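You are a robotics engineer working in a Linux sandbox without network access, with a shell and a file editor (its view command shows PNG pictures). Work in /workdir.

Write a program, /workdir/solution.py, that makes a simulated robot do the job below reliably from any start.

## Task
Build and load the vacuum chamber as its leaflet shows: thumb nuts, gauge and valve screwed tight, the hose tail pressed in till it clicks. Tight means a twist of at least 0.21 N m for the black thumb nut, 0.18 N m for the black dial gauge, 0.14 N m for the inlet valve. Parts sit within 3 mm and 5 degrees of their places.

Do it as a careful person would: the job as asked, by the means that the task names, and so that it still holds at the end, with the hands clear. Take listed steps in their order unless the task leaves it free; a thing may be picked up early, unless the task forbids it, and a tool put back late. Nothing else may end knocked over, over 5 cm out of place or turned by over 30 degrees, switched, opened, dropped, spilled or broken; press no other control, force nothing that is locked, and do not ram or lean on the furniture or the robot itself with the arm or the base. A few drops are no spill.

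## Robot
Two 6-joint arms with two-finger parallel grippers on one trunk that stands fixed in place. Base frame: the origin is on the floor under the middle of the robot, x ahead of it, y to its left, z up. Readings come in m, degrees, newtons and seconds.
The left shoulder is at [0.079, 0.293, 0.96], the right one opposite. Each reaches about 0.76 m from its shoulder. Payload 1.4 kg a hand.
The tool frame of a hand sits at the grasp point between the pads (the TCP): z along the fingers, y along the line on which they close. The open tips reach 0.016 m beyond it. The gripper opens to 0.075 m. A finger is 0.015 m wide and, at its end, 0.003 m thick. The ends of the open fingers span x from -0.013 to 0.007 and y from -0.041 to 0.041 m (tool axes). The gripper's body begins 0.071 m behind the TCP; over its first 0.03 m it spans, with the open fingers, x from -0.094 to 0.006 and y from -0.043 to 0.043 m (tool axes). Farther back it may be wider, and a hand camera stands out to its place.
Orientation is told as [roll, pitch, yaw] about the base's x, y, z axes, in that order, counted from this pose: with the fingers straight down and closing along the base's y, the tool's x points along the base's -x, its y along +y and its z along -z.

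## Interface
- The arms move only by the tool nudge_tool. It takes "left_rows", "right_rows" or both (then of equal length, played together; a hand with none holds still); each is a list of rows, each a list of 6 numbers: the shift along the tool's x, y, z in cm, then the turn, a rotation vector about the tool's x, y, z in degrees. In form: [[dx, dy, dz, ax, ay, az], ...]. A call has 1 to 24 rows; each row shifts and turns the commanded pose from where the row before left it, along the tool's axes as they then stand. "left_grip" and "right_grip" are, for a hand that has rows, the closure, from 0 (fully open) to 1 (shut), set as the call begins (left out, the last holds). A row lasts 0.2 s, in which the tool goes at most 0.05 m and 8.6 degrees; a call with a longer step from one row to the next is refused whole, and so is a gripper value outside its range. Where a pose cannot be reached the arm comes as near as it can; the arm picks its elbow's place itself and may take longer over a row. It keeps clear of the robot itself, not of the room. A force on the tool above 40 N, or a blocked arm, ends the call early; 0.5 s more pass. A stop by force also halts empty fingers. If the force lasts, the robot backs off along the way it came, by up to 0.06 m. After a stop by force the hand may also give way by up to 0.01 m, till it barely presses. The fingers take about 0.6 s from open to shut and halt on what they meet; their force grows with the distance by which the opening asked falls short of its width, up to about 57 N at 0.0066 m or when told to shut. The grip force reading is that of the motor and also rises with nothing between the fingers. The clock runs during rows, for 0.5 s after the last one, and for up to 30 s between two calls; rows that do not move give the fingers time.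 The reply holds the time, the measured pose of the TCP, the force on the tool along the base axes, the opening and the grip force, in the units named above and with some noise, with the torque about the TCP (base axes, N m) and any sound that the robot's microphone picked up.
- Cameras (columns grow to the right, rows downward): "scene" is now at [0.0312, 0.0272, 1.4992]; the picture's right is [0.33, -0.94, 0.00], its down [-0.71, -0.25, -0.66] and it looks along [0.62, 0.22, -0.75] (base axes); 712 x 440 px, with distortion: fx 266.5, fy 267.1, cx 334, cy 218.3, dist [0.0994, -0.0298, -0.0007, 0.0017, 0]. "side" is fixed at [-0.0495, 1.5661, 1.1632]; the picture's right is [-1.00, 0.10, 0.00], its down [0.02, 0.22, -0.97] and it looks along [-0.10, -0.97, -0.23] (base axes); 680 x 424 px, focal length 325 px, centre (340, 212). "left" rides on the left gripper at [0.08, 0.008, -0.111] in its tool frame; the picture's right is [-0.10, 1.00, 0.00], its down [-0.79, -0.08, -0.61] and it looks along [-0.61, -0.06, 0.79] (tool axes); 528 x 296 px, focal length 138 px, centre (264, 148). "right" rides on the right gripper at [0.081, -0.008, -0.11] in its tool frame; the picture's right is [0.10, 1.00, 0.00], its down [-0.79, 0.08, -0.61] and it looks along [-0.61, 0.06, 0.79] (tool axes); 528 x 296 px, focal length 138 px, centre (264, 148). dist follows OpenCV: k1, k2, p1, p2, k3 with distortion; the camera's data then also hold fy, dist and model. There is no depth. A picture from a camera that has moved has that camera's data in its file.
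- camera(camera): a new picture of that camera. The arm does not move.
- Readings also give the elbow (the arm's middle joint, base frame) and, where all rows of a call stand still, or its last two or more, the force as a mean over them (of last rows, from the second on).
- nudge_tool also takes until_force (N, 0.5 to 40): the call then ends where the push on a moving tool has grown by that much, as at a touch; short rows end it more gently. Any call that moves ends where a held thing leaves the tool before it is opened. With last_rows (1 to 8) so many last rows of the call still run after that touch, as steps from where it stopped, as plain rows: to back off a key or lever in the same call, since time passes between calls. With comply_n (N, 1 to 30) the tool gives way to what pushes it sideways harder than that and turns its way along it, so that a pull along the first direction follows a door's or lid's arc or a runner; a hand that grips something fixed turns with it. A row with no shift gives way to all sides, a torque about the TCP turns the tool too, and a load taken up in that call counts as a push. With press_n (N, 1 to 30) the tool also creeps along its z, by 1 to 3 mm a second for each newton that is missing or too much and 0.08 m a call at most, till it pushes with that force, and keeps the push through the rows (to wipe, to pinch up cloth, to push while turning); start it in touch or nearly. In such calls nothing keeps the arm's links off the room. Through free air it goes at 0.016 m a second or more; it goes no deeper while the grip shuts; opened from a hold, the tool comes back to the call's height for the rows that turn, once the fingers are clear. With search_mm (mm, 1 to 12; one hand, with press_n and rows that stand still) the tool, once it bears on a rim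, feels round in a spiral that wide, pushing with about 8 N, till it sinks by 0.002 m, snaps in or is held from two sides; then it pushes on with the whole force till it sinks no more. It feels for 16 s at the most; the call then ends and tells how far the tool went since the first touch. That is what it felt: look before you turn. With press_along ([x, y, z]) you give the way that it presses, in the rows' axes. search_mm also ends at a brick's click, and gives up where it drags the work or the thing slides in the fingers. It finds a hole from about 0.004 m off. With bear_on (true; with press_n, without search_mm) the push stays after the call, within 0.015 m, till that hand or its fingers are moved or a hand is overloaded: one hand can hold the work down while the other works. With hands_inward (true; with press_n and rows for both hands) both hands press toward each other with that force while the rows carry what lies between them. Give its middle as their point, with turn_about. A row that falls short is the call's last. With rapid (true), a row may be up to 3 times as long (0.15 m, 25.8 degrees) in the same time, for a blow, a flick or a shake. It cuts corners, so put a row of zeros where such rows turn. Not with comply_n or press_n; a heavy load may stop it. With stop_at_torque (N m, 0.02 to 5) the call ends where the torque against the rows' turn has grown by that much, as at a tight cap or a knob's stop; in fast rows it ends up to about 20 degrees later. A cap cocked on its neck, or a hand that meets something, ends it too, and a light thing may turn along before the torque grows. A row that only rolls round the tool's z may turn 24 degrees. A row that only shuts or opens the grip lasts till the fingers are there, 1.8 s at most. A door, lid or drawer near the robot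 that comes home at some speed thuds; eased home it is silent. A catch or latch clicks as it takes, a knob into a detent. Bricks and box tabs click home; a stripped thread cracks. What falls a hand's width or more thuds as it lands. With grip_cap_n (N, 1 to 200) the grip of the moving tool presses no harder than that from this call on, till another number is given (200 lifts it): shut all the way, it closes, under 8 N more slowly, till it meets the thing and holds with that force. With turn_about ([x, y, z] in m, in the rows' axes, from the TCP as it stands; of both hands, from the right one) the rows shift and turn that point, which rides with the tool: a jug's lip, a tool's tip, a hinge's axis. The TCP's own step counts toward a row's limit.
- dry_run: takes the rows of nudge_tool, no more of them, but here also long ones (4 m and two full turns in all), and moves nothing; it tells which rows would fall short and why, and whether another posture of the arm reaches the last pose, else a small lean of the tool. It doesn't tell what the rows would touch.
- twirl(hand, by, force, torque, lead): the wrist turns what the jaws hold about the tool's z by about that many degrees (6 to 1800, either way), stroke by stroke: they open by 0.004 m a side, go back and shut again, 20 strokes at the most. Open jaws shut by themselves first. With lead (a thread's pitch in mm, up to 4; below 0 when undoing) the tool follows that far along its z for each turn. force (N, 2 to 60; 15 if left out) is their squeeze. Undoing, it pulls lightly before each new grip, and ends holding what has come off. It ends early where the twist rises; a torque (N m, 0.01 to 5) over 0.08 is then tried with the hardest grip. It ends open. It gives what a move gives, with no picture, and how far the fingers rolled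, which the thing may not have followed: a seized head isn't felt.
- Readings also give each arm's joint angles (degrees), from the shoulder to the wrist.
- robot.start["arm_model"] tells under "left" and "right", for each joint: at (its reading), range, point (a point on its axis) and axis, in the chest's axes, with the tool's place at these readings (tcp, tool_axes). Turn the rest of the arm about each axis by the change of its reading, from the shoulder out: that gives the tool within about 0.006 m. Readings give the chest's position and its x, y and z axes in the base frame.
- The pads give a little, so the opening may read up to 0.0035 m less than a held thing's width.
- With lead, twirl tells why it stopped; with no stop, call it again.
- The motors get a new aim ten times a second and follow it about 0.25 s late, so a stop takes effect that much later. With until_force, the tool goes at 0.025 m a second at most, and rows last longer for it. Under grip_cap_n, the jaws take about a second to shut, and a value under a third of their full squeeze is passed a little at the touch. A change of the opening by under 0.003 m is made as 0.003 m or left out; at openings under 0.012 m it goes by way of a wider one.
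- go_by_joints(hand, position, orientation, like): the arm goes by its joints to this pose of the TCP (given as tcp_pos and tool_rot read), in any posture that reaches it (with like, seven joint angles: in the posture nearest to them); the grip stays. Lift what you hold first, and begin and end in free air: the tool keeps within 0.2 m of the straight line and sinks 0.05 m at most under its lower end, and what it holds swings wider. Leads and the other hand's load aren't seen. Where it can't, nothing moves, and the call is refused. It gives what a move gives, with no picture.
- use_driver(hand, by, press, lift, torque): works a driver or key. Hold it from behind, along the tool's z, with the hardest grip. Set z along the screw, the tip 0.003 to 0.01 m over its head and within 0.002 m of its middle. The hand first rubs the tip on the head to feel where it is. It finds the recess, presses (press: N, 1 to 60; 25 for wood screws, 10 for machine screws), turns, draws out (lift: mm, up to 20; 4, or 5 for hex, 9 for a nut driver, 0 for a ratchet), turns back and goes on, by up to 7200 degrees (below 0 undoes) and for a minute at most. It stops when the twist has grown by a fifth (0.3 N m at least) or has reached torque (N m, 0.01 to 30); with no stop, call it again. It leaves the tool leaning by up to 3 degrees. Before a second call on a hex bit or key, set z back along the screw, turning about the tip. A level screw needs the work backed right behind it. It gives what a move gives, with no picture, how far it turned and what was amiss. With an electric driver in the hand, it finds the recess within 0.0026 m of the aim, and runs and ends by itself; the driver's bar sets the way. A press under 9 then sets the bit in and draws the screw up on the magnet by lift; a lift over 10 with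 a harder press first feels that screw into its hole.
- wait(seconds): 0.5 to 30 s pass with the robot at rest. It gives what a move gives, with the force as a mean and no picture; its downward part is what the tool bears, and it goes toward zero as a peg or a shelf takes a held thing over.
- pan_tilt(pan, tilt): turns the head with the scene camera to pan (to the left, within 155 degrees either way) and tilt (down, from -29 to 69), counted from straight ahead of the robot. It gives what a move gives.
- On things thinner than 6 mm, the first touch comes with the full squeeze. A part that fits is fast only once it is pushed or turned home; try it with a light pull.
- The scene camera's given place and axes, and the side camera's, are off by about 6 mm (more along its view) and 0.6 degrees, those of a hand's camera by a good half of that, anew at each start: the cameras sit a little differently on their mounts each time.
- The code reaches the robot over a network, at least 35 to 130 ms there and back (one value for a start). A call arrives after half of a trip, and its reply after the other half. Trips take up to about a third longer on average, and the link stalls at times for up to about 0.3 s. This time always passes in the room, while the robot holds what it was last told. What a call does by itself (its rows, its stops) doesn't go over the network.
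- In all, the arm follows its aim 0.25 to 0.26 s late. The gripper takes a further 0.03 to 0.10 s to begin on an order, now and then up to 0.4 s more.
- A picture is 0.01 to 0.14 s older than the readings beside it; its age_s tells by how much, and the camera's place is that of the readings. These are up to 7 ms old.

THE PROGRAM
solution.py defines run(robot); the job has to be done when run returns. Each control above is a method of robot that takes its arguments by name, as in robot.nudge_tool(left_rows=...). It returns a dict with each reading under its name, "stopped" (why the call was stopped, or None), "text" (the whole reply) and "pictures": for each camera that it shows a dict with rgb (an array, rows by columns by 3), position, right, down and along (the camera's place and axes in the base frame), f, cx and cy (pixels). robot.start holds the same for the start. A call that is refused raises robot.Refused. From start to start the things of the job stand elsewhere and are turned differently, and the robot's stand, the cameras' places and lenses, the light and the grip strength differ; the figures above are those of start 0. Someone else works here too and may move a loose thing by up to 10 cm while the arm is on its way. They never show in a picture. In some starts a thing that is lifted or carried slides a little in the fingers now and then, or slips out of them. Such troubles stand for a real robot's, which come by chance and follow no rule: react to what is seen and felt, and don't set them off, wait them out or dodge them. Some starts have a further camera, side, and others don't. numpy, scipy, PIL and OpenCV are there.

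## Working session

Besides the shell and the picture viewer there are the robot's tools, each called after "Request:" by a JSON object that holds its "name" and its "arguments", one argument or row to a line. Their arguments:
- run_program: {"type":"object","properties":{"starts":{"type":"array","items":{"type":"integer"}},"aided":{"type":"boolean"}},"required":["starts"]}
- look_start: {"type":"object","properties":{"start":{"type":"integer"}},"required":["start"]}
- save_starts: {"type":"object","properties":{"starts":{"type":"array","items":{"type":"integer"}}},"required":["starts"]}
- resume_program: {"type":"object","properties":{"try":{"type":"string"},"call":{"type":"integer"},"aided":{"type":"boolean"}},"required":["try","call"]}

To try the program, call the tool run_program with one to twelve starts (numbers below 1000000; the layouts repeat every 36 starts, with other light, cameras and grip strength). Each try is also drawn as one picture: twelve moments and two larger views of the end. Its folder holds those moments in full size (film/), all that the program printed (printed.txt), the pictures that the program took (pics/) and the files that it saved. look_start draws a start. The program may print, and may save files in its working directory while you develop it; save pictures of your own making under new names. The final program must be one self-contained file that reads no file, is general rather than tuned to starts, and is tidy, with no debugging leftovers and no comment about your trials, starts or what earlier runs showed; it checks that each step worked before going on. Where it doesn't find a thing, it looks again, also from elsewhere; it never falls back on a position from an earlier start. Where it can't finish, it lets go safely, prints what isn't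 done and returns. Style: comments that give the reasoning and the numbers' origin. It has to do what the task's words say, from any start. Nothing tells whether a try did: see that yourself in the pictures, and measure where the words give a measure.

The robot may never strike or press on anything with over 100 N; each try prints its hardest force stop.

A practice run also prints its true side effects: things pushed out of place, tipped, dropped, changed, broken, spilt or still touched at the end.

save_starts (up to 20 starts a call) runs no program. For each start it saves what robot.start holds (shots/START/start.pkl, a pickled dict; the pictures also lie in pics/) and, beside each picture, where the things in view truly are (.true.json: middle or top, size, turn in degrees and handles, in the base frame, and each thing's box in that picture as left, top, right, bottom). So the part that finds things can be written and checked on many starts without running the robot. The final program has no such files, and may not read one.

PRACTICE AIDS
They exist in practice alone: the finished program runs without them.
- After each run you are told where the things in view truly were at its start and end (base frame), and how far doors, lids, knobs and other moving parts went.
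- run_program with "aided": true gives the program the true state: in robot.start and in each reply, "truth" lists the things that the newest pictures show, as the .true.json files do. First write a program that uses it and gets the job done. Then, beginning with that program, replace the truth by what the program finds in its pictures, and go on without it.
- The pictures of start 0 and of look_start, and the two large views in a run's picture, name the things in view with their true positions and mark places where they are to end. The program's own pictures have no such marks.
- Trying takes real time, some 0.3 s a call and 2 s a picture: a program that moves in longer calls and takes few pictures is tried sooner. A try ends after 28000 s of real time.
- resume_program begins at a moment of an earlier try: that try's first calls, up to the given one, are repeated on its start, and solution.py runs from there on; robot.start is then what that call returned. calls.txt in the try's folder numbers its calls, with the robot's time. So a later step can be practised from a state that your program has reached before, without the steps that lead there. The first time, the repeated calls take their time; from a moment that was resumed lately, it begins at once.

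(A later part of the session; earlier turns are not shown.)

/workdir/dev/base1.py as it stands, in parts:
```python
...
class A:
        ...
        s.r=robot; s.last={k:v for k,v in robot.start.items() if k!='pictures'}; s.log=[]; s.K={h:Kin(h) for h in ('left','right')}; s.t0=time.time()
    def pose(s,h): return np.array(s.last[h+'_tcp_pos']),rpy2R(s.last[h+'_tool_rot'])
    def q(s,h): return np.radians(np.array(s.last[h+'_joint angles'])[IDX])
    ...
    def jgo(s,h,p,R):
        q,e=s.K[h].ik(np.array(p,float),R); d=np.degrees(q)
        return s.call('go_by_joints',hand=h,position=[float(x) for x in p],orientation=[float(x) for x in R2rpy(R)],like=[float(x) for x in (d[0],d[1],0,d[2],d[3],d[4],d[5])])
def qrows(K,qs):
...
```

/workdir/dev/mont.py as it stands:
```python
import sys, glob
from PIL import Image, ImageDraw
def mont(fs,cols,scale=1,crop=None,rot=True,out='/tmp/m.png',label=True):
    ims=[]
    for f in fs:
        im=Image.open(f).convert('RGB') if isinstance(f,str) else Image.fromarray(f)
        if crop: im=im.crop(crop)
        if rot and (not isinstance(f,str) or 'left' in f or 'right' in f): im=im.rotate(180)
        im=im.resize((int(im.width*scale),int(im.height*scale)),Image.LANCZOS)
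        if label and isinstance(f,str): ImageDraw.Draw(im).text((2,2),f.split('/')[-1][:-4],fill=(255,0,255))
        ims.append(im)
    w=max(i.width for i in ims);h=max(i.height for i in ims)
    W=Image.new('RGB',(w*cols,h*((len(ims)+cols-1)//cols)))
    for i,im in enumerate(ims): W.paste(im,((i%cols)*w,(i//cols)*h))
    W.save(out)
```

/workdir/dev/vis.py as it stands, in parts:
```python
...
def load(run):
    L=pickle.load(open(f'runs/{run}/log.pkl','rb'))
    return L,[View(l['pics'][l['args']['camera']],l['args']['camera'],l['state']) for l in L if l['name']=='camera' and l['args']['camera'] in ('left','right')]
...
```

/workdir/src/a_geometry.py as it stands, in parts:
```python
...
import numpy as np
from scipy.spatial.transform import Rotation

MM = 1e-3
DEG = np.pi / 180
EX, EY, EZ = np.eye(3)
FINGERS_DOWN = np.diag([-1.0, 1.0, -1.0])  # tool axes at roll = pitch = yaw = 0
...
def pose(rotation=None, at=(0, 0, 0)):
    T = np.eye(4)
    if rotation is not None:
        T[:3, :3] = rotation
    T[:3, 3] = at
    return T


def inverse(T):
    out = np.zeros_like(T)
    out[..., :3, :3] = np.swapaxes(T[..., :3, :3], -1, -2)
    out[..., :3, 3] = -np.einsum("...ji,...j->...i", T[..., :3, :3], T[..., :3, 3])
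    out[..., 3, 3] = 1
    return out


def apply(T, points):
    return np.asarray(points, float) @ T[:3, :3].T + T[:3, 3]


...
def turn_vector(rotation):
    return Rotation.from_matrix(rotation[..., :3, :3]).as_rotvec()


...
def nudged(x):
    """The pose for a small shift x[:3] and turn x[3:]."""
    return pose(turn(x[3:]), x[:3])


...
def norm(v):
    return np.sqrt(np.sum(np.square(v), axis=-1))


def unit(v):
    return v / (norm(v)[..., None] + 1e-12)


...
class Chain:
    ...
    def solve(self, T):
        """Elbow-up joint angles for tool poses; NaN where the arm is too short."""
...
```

View /tmp/m.png

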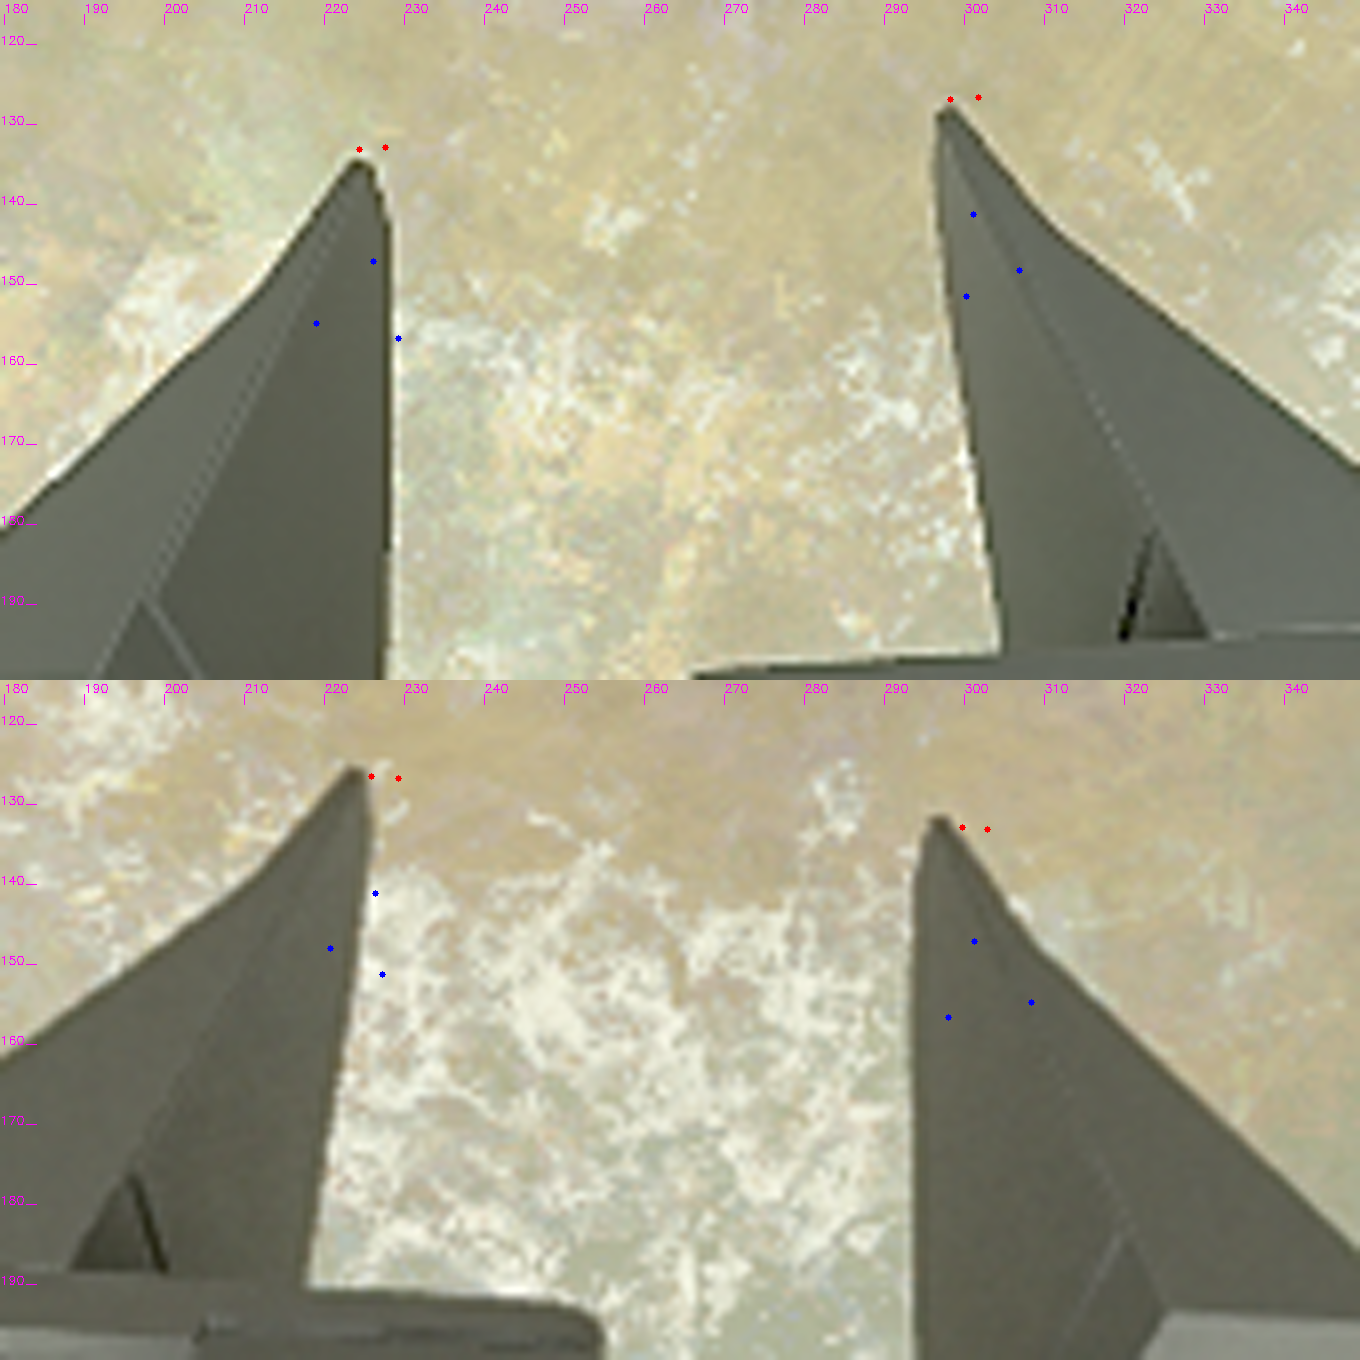

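```bash
cd /workdir; cat > src/b_shapes.py <<'EOF'


# ---------------------------------------------------------------------------
# Solids. A part is a list of them; they give its edges for the cameras, tell
# what they hide, and how far a point is from them. Sizes are given in mm.
# `tone` is the change of colour from outside an outline to inside it, as
# (brightness, red - green, blue - brightness); None where it has no fixed sign.
# ---------------------------------------------------------------------------

def spaced(length, pitch=2 * MM, least=2):
    count = max(least, int(round(length / pitch)))
    return (np.arange(count) + 0.5) / count


def edge(points, along, face_a, face_b, eye):
    """Samples of an edge between two faces: place, way, inward way, faces seen."""
    seen = sum((np.sum(n * (eye - points), -1) > 0).astype(int) for n in (face_a, face_b))
    wide = lambda v: np.broadcast_to(v, points.shape)
    return np.column_stack([points, wide(along), wide(-(face_a + face_b)), seen])


class Solid:
    def __init__(self, z, at=(0, 0), frame=None, edges="tbs", tone=None, clear=False, weight=1.0):
        self.low, self.high = z[0] * MM, z[1] * MM
        self.frame = pose(at=(at[0] * MM, at[1] * MM, 0)) if frame is None else frame
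        self.local = inverse(self.frame)
        self.wanted, self.tone, self.clear, self.weight = edges, tone, clear, weight

    def curves(self, eye):
        """The wanted edges: t(op), b(ottom), s(ides); T and B are those of a hole."""
        for c in self.edges(apply(self.local, eye)):
            R = self.frame[:3, :3].T
            yield np.column_stack([apply(self.frame, c[:, :3]), c[:, 3:6] @ R, c[:, 6:9] @ R, c[:, 9]])

    def hides(self, points, eye):
        p = apply(self.local, points)
        way = apply(self.local, eye) - p
        length = norm(way)
        way = way / length[:, None]
        rise = np.where(np.abs(way[:, 2]) < 1e-9, 1e-9, way[:, 2])
        a, b = (self.low + 2e-5 - p[:, 2]) / rise, (self.high - 2e-5 - p[:, 2]) / rise
        near, far = np.maximum(np.minimum(a, b), 0), np.minimum(np.maximum(a, b), length)
        return self.chord(p[:, :2], way[:, :2], near, far) > 0.2 * MM

    def distance(self, points):
        p = apply(self.local, points)
        side = self.sideways(p[..., :2])
        ends = np.maximum(self.low - p[..., 2], p[..., 2] - self.high)
        return np.hypot(np.maximum(side, 0), np.maximum(ends, 0)) + np.minimum(np.maximum(side, ends), 0)


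class Round(Solid):
    def __init__(self, radius, z, hole=0.0, **more):
        super().__init__(z, **more)
        self.radius, self.hole = radius * MM, hole * MM

    def edges(self, eye):
        rims = (("t", self.radius, self.high, 1, 1), ("b", self.radius, self.low, 1, -1),
                ("T", self.hole, self.high, -1, 1), ("B", self.hole, self.low, -1, -1))
        for key, radius, z, outward, upward in rims:
            if key in self.wanted:
                a = 2 * np.pi * spaced(2 * np.pi * np.sqrt(radius * 6 * MM), 1.2 * MM)
                out = np.column_stack([np.cos(a), np.sin(a), 0 * a])
                yield edge(radius * out + z * EZ, np.cross(EZ, out), outward * out, upward * EZ, eye)
        if "s" in self.wanted:
            z = self.low + spaced(self.high - self.low) * (self.high - self.low)
            for side in (1, -1):
                a = np.arctan2(eye[1], eye[0]) + side * np.arccos(min(1, self.radius / norm(eye[:2])))
                out = np.array([np.cos(a), np.sin(a), 0])
                line = edge(self.radius * out + np.outer(z, EZ), EZ, out, out, eye)
                line[:, 9] = 1
                yield line

    def chord(self, p, way, near, far):
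        a, b, c = np.sum(way * way, 1) + 1e-12, np.sum(p * way, 1), np.sum(p * p, 1)

        def within(radius):
            half = np.sqrt(np.maximum(b * b - a * (c - radius ** 2), 0))
            return np.maximum(np.minimum(far, (half - b) / a) - np.maximum(near, (-half - b) / a), 0)
        return within(self.radius - 2e-5) - (within(self.hole + 2e-5) if self.hole else 0)

    def sideways(self, p):
        r = norm(p)
        return np.maximum(r - self.radius, self.hole - r) if self.hole else r - self.radius

    def footprint(self):
        a = 2 * np.pi * spaced(2 * np.pi * self.radius, 12 * MM, 8)
        return self.radius * np.column_stack([np.cos(a), np.sin(a)])


class Prism(Solid):
    """A convex polygon, corners counterclockwise, drawn out along z."""

    def __init__(self, corners, z, **more):
        super().__init__(z, **more)
        self.corners = np.array(corners, float) * MM
        self.sides = np.roll(self.corners, -1, 0) - self.corners
        self.normals = unit(self.sides[:, ::-1] * [1, -1])
        self.offsets = np.sum(self.normals * self.corners, 1)

    def edges(self, eye):
        faces = np.column_stack([self.normals, 0 * self.offsets])
        for k, (corner, side) in enumerate(zip(self.corners, self.sides)):
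            line = np.r_[corner, 0] + np.outer(spaced(norm(side), least=1), np.r_[side, 0])
            for key, z, upward in (("t", self.high, EZ), ("b", self.low, -EZ)):
                if key in self.wanted:
                    yield edge(line + z * EZ, unit(np.r_[side, 0]), faces[k], upward, eye)
            if "s" in self.wanted:
                z = self.low + spaced(self.high - self.low) * (self.high - self.low)
                yield edge(np.r_[corner, 0] + np.outer(z, EZ), EZ, faces[k], faces[k - 1], eye)

    def chord(self, p, way, near, far):
        rate = way @ self.normals.T
        rate = np.where(np.abs(rate) < 1e-9, 1e-9, rate)
        t = (self.offsets - 2e-5 - p @ self.normals.T) / rate
        return (np.minimum(np.where(rate > 0, t, 9).min(1), far)
                - np.maximum(np.where(rate < 0, t, -9).max(1), near))

    def sideways(self, p):
        return (p @ self.normals.T - self.offsets).max(-1)

    def footprint(self):
        return np.vstack([c + np.outer(spaced(norm(s), 12 * MM, 1) - spaced(norm(s), 12 * MM, 1)[0], s)
                          for c, s in zip(self.corners, self.sides)])


def box(x, y, z, **more):
    return Prism([(x[0], y[0]), (x[1], y[0]), (x[1], y[1]), (x[0], y[1])], z, **more)


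def hexagon(radius, z, start=0.0, **more):
    a = start + np.arange(6) * np.pi / 3
    return Prism(radius * np.column_stack([np.cos(a), np.sin(a)]), z, **more)


class Wire:
    """A bare outline that hides nothing; `inward` points to the part's side of it."""
    clear, weight = True, 1.0

    def __init__(self, corners, inward, tone):
        self.corners, self.inward, self.tone = np.array(corners, float) * MM, np.array(inward, float), tone

    def curves(self, eye):
        for a, b in zip(self.corners, self.corners[1:]):
            line = a + np.outer(spaced(1, 0.125), b - a)
            yield np.column_stack([line, np.tile(np.r_[unit(b - a), self.inward, 1], (len(line), 1))])
EOF
cat > src/c_vision.py <<'EOF'


# ---------------------------------------------------------------------------
# Pictures, and fitting a part's edges to them
# ---------------------------------------------------------------------------

def sample(image, pixels):
    shape = pixels.shape[:-1]
    u, v = pixels.reshape(shape[0], -1, 2).astype(np.float32).transpose(2, 0, 1)
    out = cv2.remap(image, u, v, cv2.INTER_CUBIC, borderMode=cv2.BORDER_REPLICATE)
    return out.reshape(shape + image.shape[2:])


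class View:
    """One picture as a pinhole camera at the pose T (x right, y down, z ahead)."""

    def __init__(self, picture):
        self.f = picture["f"]
        self.middle = np.array([picture["cx"], picture["cy"]]) - 0.5  # counted from pixel centres
        self.K = np.array([[self.f, 0, self.middle[0]], [0, self.f, self.middle[1]], [0, 0, 1]])
        self.rgb = np.ascontiguousarray(picture["rgb"])
        self.free = np.ones(self.rgb.shape[:2], np.uint8)  # 0 where the robot is in the way
        if "dist" in picture:
            lens = self.K.copy()
            lens[1, 1] = picture.get("fy", self.f)
            maps = cv2.initUndistortRectifyMap(lens, np.array(picture["dist"], float), None, self.K,
                                               self.free.shape[::-1], cv2.CV_32FC1)
            self.rgb = cv2.remap(self.rgb, *maps, cv2.INTER_CUBIC)
            self.free = cv2.erode(cv2.remap(self.free, *maps, cv2.INTER_NEAREST), np.ones((5, 5)))
        axes = np.array([picture["right"], picture["down"], picture["along"]]).T
        self.T = pose(Rotation.from_matrix(axes).as_matrix(), picture["position"])
        self.balance(np.ones(3))

    def balance(self, gains):
        rgb = self.rgb.astype(np.float32) * np.asarray(gains, np.float32)
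        light = rgb.mean(2)
        self.colour = cv2.GaussianBlur(np.dstack([light, rgb[..., 0] - rgb[..., 1], rgb[..., 2] - light]),
                                       (0, 0), 0.5)
        self.du, self.dv = (cv2.Scharr(self.colour, -1, *d) / 32 for d in ((1, 0), (0, 1)))

    def pixels(self, points):
        """Pixels of points in the camera's axes; those behind it land far outside."""
        ahead = points[..., 2:] > 0.01
        return np.where(ahead, points[..., :2] / np.maximum(points[..., 2:], 0.01) * self.f + self.middle, -99)

    def project(self, points):
        return self.pixels(apply(inverse(self.T), points))

    def rays(self, pixels):
        flat_rays = np.concatenate([(pixels - self.middle) / self.f, np.ones(pixels.shape[:-1] + (1,))], -1)
        return unit(flat_rays @ self.T[:3, :3].T)

    def usable(self, pixels):
        rows, columns = self.free.shape
        u, v = np.moveaxis(np.round(pixels).astype(int), -1, 0)
        inside = (u > 1) & (u < columns - 2) & (v > 1) & (v < rows - 2)
        return inside & (self.free[np.clip(v, 0, rows - 1), np.clip(u, 0, columns - 1)] > 0)

    def cover(self, points, margin=2):
        """Mark the convex hull of these points (camera axes) as not usable."""
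        points = points[points[:, 2] > 0.011]
        if len(points) > 2:
            hull = cv2.convexHull(np.round(np.clip(self.pixels(points), -3000, 3000)).astype(np.int32))
            cv2.fillConvexPoly(self.free, hull, 0)
            cv2.polylines(self.free, [hull], True, 0, 2 * margin)


class Outline:
    """The edges of solids at the pose T that a view can see, as short samples."""

    def __init__(self, view, solids, T, others=(), masked=True):
        self.view, self.to_camera = view, inverse(view.T) @ T
        eye = inverse(self.to_camera)[:3, 3]
        curves = [(s, c) for s in solids for c in s.curves(eye)]
        per_curve = lambda values: np.repeat(np.array(values, float), [len(c) for _, c in curves], 0)
        data = np.vstack([c for _, c in curves])
        points, along, inward, faces = data[:, :3], data[:, 3:6], data[:, 6:9], data[:, 9]
        pixels = self.pixels(points)
        shown = (faces > 0) | (per_curve([s.clear for s, _ in curves]) > 0)
        for solid in solids:
            if not solid.clear:
                shown[shown] = ~solid.hides(points[shown], eye)
        self.whole = max(shown.sum(), 1)
        shown &= view.usable(pixels) if masked else pixels[:, 0] > 0
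        for other_solids, other_T in others:
            relative = inverse(other_T) @ T
            there, other_eye = apply(relative, points), apply(relative, eye)
            for solid in other_solids:
                if not solid.clear and shown.any():
                    shown[shown] = ~solid.hides(there[shown], other_eye)
        # A crease close beside an outline would only be drawn to that stronger edge.
        crease = faces == 2
        if (shown & crease).any() and (shown & ~crease).any():
            gap = cKDTree(pixels[shown & ~crease]).query(pixels[shown & crease])[0]
            shown[shown & crease] = gap > 2.5
        step = self.pixels(points + 1e-4 * along) - pixels
        normals = unit(step[:, ::-1] * [1, -1])
        normals[np.sum(normals * (self.pixels(points + 1e-4 * inward) - pixels), 1) < 0] *= -1
        tones = unit(per_curve([(0, 0, 0) if s.tone is None else s.tone for s, _ in curves]))
        tones[crease] = 0
        # Samples closer than a pixel and a half share their evidence.
        weights = per_curve([s.weight for s, _ in curves]) * np.where(crease, 0.5, 1)
        weights *= np.clip(norm(step) * 1e4 * 1.5 * MM, 0.1, 1.5) / 1.5
        self.all_points, self.shown = points, shown
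        self.points, self.at, self.normals = points[shown], pixels[shown], normals[shown]
        self.tones, self.weights = tones[shown], weights[shown]
        self.curve = per_curve(range(len(curves)))[shown]

    def pixels(self, points):
        return self.view.pixels(apply(self.to_camera, points))

    def strength(self, gradient):
        """Edge strength from colour gradients (sample, position, channel)."""
        signed = np.einsum("npc,nc->np", gradient, self.tones)
        return np.where(self.tones.any(1)[:, None], signed, norm(gradient))

    def measure(self, reach):
        """Offset in pixels to the picture's edge along each normal, and its clarity."""
        offsets = np.arange(-reach - 0.5, reach + 0.75, 0.25)
        at = self.at[:, None] + offsets[:, None] * self.normals[:, None]
        own = (sample(self.view.du, at) * self.normals[:, None, :1]
               + sample(self.view.dv, at) * self.normals[:, None, 1:])
        # Pooling along the curve lifts faint edges over the grain and the wood's streaks.
        pooled, count = own.copy(), np.ones(len(own))
        for k in (1, 2):
            near = (self.curve[k:] == self.curve[:-k]) & (norm(self.at[k:] - self.at[:-k]) < 8)
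            pooled[k:] += own[:-k] * near[:, None, None]
            pooled[:-k] += own[k:] * near[:, None, None]
            count[k:] += near
            count[:-k] += near
        strength = np.maximum(self.strength(pooled / count[:, None, None]), 0)
        inner = strength[:, 1:-1]
        peaks = (inner >= strength[:, :-2]) & (inner > strength[:, 2:])
        merit = peaks * np.sqrt(inner) * np.exp(-(offsets[1:-1] / reach) ** 2)
        best, rows = merit.argmax(1) + 1, np.arange(len(merit))
        before, peak, after = (strength[rows, best + k] for k in (-1, 0, 1))
        offset = offsets[best] + 0.125 * (before - after) / np.minimum(before - 2 * peak + after, -1e-6)
        clarity = np.clip((peak - 1.5) / 6, 0, 1) * (merit.max(1) > 0)  # the grain gives about 1.5
        return np.where(clarity > 0, offset, 0), clarity

    def jacobian(self):
        """Pixels along the normals per shift and turn of the part, in its own axes."""
        p = apply(self.to_camera, self.points)
        slope = np.column_stack([self.normals, -np.sum(self.normals * p[:, :2], 1) / p[:, 2]])
        slope = (slope * self.view.f / p[:, 2:]) @ self.to_camera[:3, :3]
        return np.column_stack([slope, np.cross(self.points, slope)])

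    def best_shift(self, radius):
        """The shift in whole pixels that puts the outline on the most edges."""
        steps = np.arange(-radius, radius + 1)
        shifts = np.stack(np.meshgrid(steps, steps), -1).reshape(-1, 2)
        rows, columns = self.view.free.shape
        u, v = np.moveaxis(np.round(self.at[:, None] + shifts).astype(int), -1, 0)
        u, v = np.clip(u, 0, columns - 1), np.clip(v, 0, rows - 1)
        du, dv, n = self.view.du[v, u], self.view.dv[v, u], self.normals[:, None]
        across = self.strength(du * n[..., :1] + dv * n[..., 1:])
        merit = np.clip(across - 0.5 * norm(du * n[..., 1:] - dv * n[..., :1]), 0, 12)
        merit = self.weights @ merit / self.weights.sum() * (1 - 0.1 * (norm(shifts) / radius) ** 2)
        return shifts[merit.argmax()], merit.max()


class Fit:
    """A part's pose from its edges in some views, held toward a prior.

    `spread` is the prior's standard deviation of shift (mm) and turn (degrees) in the
    part's axes, or its covariance. `match` is the share of the visible edges that were
    found where the pose puts them, and `seen` the share of the part in the best view.
    """

    def __init__(self, views, solids, T, spread, others=(), reaches=(4, 3, 2, 1.5, 1.5), start=None,
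                 masked=True):
        spread = np.array(spread, float)
        covariance = spread if spread.ndim == 2 else np.diag((spread * np.repeat([MM, DEG], 3)) ** 2)
        prior = np.linalg.inv(covariance)
        self.T, self.match, self.seen, self.information = T if start is None else start, 0.0, 0.0, prior
        for reach in reaches:
            outlines = [Outline(view, solids, self.T, others, masked) for view in views]
            outlines = [o for o in outlines if len(o.at) > 5]
            if not outlines:
                self.match = self.seen = 0.0
                return
            offset, clarity = np.hstack([o.measure(reach) for o in outlines])
            J, weights = np.vstack([o.jacobian() for o in outlines]), np.hstack([o.weights for o in outlines])
            back = inverse(self.T) @ T
            pull, step = prior @ np.r_[back[:3, 3], turn_vector(back)], np.zeros(6)
            for _ in range(6):
                miss = offset - J @ step
                # Neighbouring samples share their errors, so each counts as 0.7 px, not 0.3.
                w = weights * clarity / (1 + (miss / (0.4 * reach)) ** 2) ** 2 / 0.7 ** 2
                self.information = J.T @ (J * w[:, None]) + prior
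                step = np.linalg.solve(self.information, J.T @ (w * offset) + pull)
            self.T = self.T @ nudged(step)
            self.match = weights @ (clarity * (np.abs(miss) < 0.7)) / weights.sum()
            self.seen = max(len(o.at) / o.whole for o in outlines)
EOF
sed -i 's/^from scipy.spatial.transform import Rotation/from scipy.spatial import cKDTree\nfrom scipy.spatial.transform import Rotation/' src/a_geometry.py
cat > dev/lib.py <<'EOF'
"""dev: loads src/*.py into one namespace and adds offline helpers"""
import glob, pickle, sys, os, json
sys.path.insert(0,'/workdir/dev')
for _f in sorted(glob.glob('/workdir/src/*.py')): exec(compile(open(_f).read(),_f,'exec'))
from mont import mont
np.set_printoptions(precision=3,suppress=True,linewidth=170)
def read_tool(s,h): return pose(Rotation.from_euler('xyz',s[h+'_tool_rot'],degrees=True).as_matrix()@FINGERS_DOWN,s[h+'_tcp_pos'])
def draw(v,items,scale=3,boxsize=None,centre=None,masked=True,rot=False,col=(255,0,255)):
    im=cv2.resize(v.rgb,None,fx=scale,fy=scale,interpolation=cv2.INTER_CUBIC); U=[np.zeros((0,2))]
    for m,T in items:
        o=Outline(v,m,T,[i for i in items if i[0] is not m and not isinstance(i[0][0],Wire)],masked); U.append(o.at)
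        for u in (o.at+.5)*scale-.5: cv2.circle(im,(int(round(u[0])),int(round(u[1]))),0 if scale<7 else 1,col,-1)
    if boxsize is not None:
        U=np.vstack(U); c=v.project(np.array(centre)) if centre is not None else (U.min(0)+U.max(0))/2 if len(U) else v.middle
        bw,bh=(boxsize,boxsize) if np.isscalar(boxsize) else boxsize
        x0=int(np.clip(c[0]*scale-bw/2,0,im.shape[1]-bw)); y0=int(np.clip(c[1]*scale-bh/2,0,im.shape[0]-bh)); im=im[y0:y0+bh,x0:x0+bw]
    return np.ascontiguousarray(im[::-1,::-1] if rot else im)
def shape_fit(views,poses,make,P,free,reach=1.5,iters=4,spread=(1,1,1,.2,.2,.2),masked=True,others=(),quiet=False):
    """shape parameters (mm) and one pose per view, each held toward its start"""
    P0=list(poses); W=np.diag(1/(np.array(spread)*np.repeat([MM,DEG],3))**2)
    for it in range(iters):
        nf=len(free); H=np.zeros((nf,nf)); bb=np.zeros(nf); st=[]; ss=0;sw=0
        for v,To,Tp in zip(views,poses,P0):
            mk=(lambda P: make(P,v)) if make.__code__.co_argcount==2 else make
            o=Outline(v,mk(P),To,others,masked); eye=inverse(o.to_camera)[:3,3]; Js=[]
            if len(o.at)<6: st.append((np.zeros((6,6)),np.zeros((6,nf)),np.zeros(6))); continue
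            for k in free:
                X2=np.vstack([c for s in mk({**P,k:P[k]+1e-4}) for c in s.curves(eye)])[:,:3]
                Js.append(((o.pixels(X2[o.shown])-o.at)*o.normals).sum(1)/1e-4 if len(X2)==len(o.shown) else np.zeros(len(o.at)))
            Js=np.stack(Js,1); d,w=o.measure(reach); w=o.weights*w/(1+(d/(reach*.5))**2)**2/.25; J=o.jacobian(); back=inverse(To)@Tp
            A=np.linalg.inv(J.T@(J*w[:,None])+W); B=J.T@(Js*w[:,None]); c=J.T@(w*d)+W@np.r_[back[:3,3],turn_vector(back)]
            H+=Js.T@(Js*w[:,None])-B.T@A@B; bb+=Js.T@(w*d)-B.T@A@c; st.append((A,B,c)); ss+=(w*d*d).sum(); sw+=w.sum()
        x=np.linalg.solve(H+np.eye(nf)*.3,bb)
        P={**P,**{k:P[k]+dx for k,dx in zip(free,x)}}; poses=[To@nudged(A@(c-B@x)) for To,(A,B,c) in zip(poses,st)]
    if not quiet: print({k:round(float(P[k]),2) for k in free},'rms',round(np.sqrt(ss/sw),3))
    return P,poses
def ortho(V,To,z,ext,res=.25,centre=(0,0),mode='median',hide=None):
    xs=np.arange(-ext,ext,res)+res/2; X=np.stack(np.meshgrid(xs+centre[0],-xs+centre[1]),-1); X=np.dstack([X,np.full(X.shape[:2],z)])*MM; out=[]
    for k,v in enumerate(V):
        T=To[k] if isinstance(To,list) else To
        uv=v.project(apply(T,X)); im=sample(v.rgb,uv).astype(np.float32); im[~v.usable(uv)]=np.nan; out.append(im)
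    import warnings; warnings.simplefilter('ignore')
    return np.nan_to_num((np.nanmedian if mode=='median' else np.nanmean)(out,0)).clip(0,255).astype(np.uint8)
def ticks(im,x0,y1,res,step=10):
    h,w=im.shape[:2]; im=np.ascontiguousarray(im)
    for x in np.arange(np.ceil(x0/step)*step,x0+w*res,step): u=int((x-x0)/res); cv2.line(im,(u,0),(u,8),(255,0,255)); cv2.putText(im,f'{x:.0f}',(u-8,20),0,.35,(255,0,255))
    for y in np.arange(np.floor(y1/step)*step,y1-h*res,-step): u=int((y1-y)/res); cv2.line(im,(0,u),(8,u),(255,0,255)); cv2.putText(im,f'{y:.0f}',(10,u+4),0,.35,(255,0,255))
    return im
EOF
cat > dev/fing.py <<'EOF'
exec(open('/workdir/dev/lib.py').read())
ZB=[14.5,8,0,-10,-25,-45]; ZO=[14.5,0,-10,-25,-45]
def make(P,v):
    m=[]
    for g in (1,-1):
        y=v.opening/2+P['e']
        if v.opening>20: m.append(Wire([(P[f'b{i}'],g*y,z) for i,z in enumerate(ZB)],(0,g,0),(-1,0,0)))
        m.append(Wire([(P['xf'],g*(y+P[f'o{i}']),z) for i,z in enumerate(ZO)],(0,-g,0),(-1,0,0)))
        m.append(Wire([(P['xf'],g*(y+.3),P['zt']),(P['xf'],g*(y+1.5),P['zt'])],(0,0,-1),(-1,0,0)))
    return m
V=[];Ts=[]
def add(p,s,h):
    v=View(p); v.opening=s[h+'_opening']*1000; V.append(v); Ts.append(read_tool(s,h))
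for s in range(12):
    d=pickle.load(open(f'shots/{s}/start.pkl','rb'))
    for h in ('left','right'): add(d['pictures'][h],d,h)
L=pickle.load(open('runs/009_start1/log.pkl','rb'))
for l in [l for l in L if l['name']=='camera'][3:7]: add(l['pics']['left'],l['state'],'left'); print(V[-1].opening)
P=dict(e=0,xf=6,zt=15.5,b0=2,b1=-6,b2=-13,b3=-18,b4=-25,b5=-36,o0=2.5,o1=5,o2=8,o3=14,o4=22)
T0=list(Ts); st=[Fit([v],make(P,v),T,(3,3,3,.4,.4,.4),reaches=(6,5,4)).T for v,T in zip(V,Ts)]
free=[k for k in P if k not in ('e','xf')]
for reach in (6,4,2.5,1.5):
    P,Ts=shape_fit(V,T0,make,P,free,reach,iters=8,spread=(2,2,2,.3,.3,.3)) if reach>3 else shape_fit(V,Ts,make,P,free,reach,spread=(2,2,2,.3,.3,.3))
E=np.array([np.r_[(inverse(a)@b)[:3,3]*1000,turn_vector(inverse(a)@b)/DEG] for a,b in zip(T0,Ts)])
print(E[:24].mean(0),E[:24].std(0)); print(E[0:24:2].mean(0),E[1:24:2].mean(0)); print(E[[2,24,25,26,27]])
mont([draw(V[i],[(make(P,V[i]),Ts[i])],4,(700,400)) for i in (0,3,25,26)],2,1,rot=False)
EOF
python3 dev/fing.py
```

```text
50.0
26.0
0.0
74.7
{'zt': 14.66, 'b0': -8.0, 'b1': -13.94, 'b2': -20.22, 'b3': -26.49, 'b4': -35.65, 'b5': -49.14, 'o0': 1.96, 'o1': 4.67, 'o2': 6.26, 'o3': 12.21, 'o4': 20.8} rms 0.273
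{'zt': 14.61, 'b0': -9.08, 'b1': -14.6, 'b2': -20.83, 'b3': -27.28, 'b4': -36.44, 'b5': -49.86, 'o0': 1.81, 'o1': 4.48, 'o2': 6.06, 'o3': 12.06, 'o4': 20.58} rms 0.293
{'zt': 14.85, 'b0': -9.67, 'b1': -15.42, 'b2': -21.48, 'b3': -27.94, 'b4': -37.04, 'b5': -50.57, 'o0': 1.78, 'o1': 4.44, 'o2': 6.06, 'o3': 12.13, 'o4': 20.63} rms 0.191
{'zt': 15.34, 'b0': -9.78, 'b1': -15.77, 'b2': -21.63, 'b3': -28.1, 'b4': -37.24, 'b5': -50.87, 'o0': 1.93, 'o1': 4.57, 'o2': 6.23, 'o3': 12.38, 'o4': 20.82} rms 0.143
[ 0.629 -0.224 -2.029 -0.052 -0.082  0.087] [2.82  2.455 4.941 0.272 0.284 0.495]
[ 1.062  0.253 -2.012 -0.047  0.013 -0.115] [ 0.196 -0.701 -2.046 -0.058 -0.177  0.289]
[[ 2.241 -1.944 -3.676  0.43  -0.02  -0.231]
 [ 2.975 -1.988 -4.301  0.277 -0.29  -0.223]
 [ 4.922 -1.722 -7.244  0.602 -0.522 -0.07 ]
 [ 1.241 -2.095 -1.511  0.149  0.49  -0.059]
 [ 2.282 -2.28  -3.13   0.178 -0.049 -0.636]]
```

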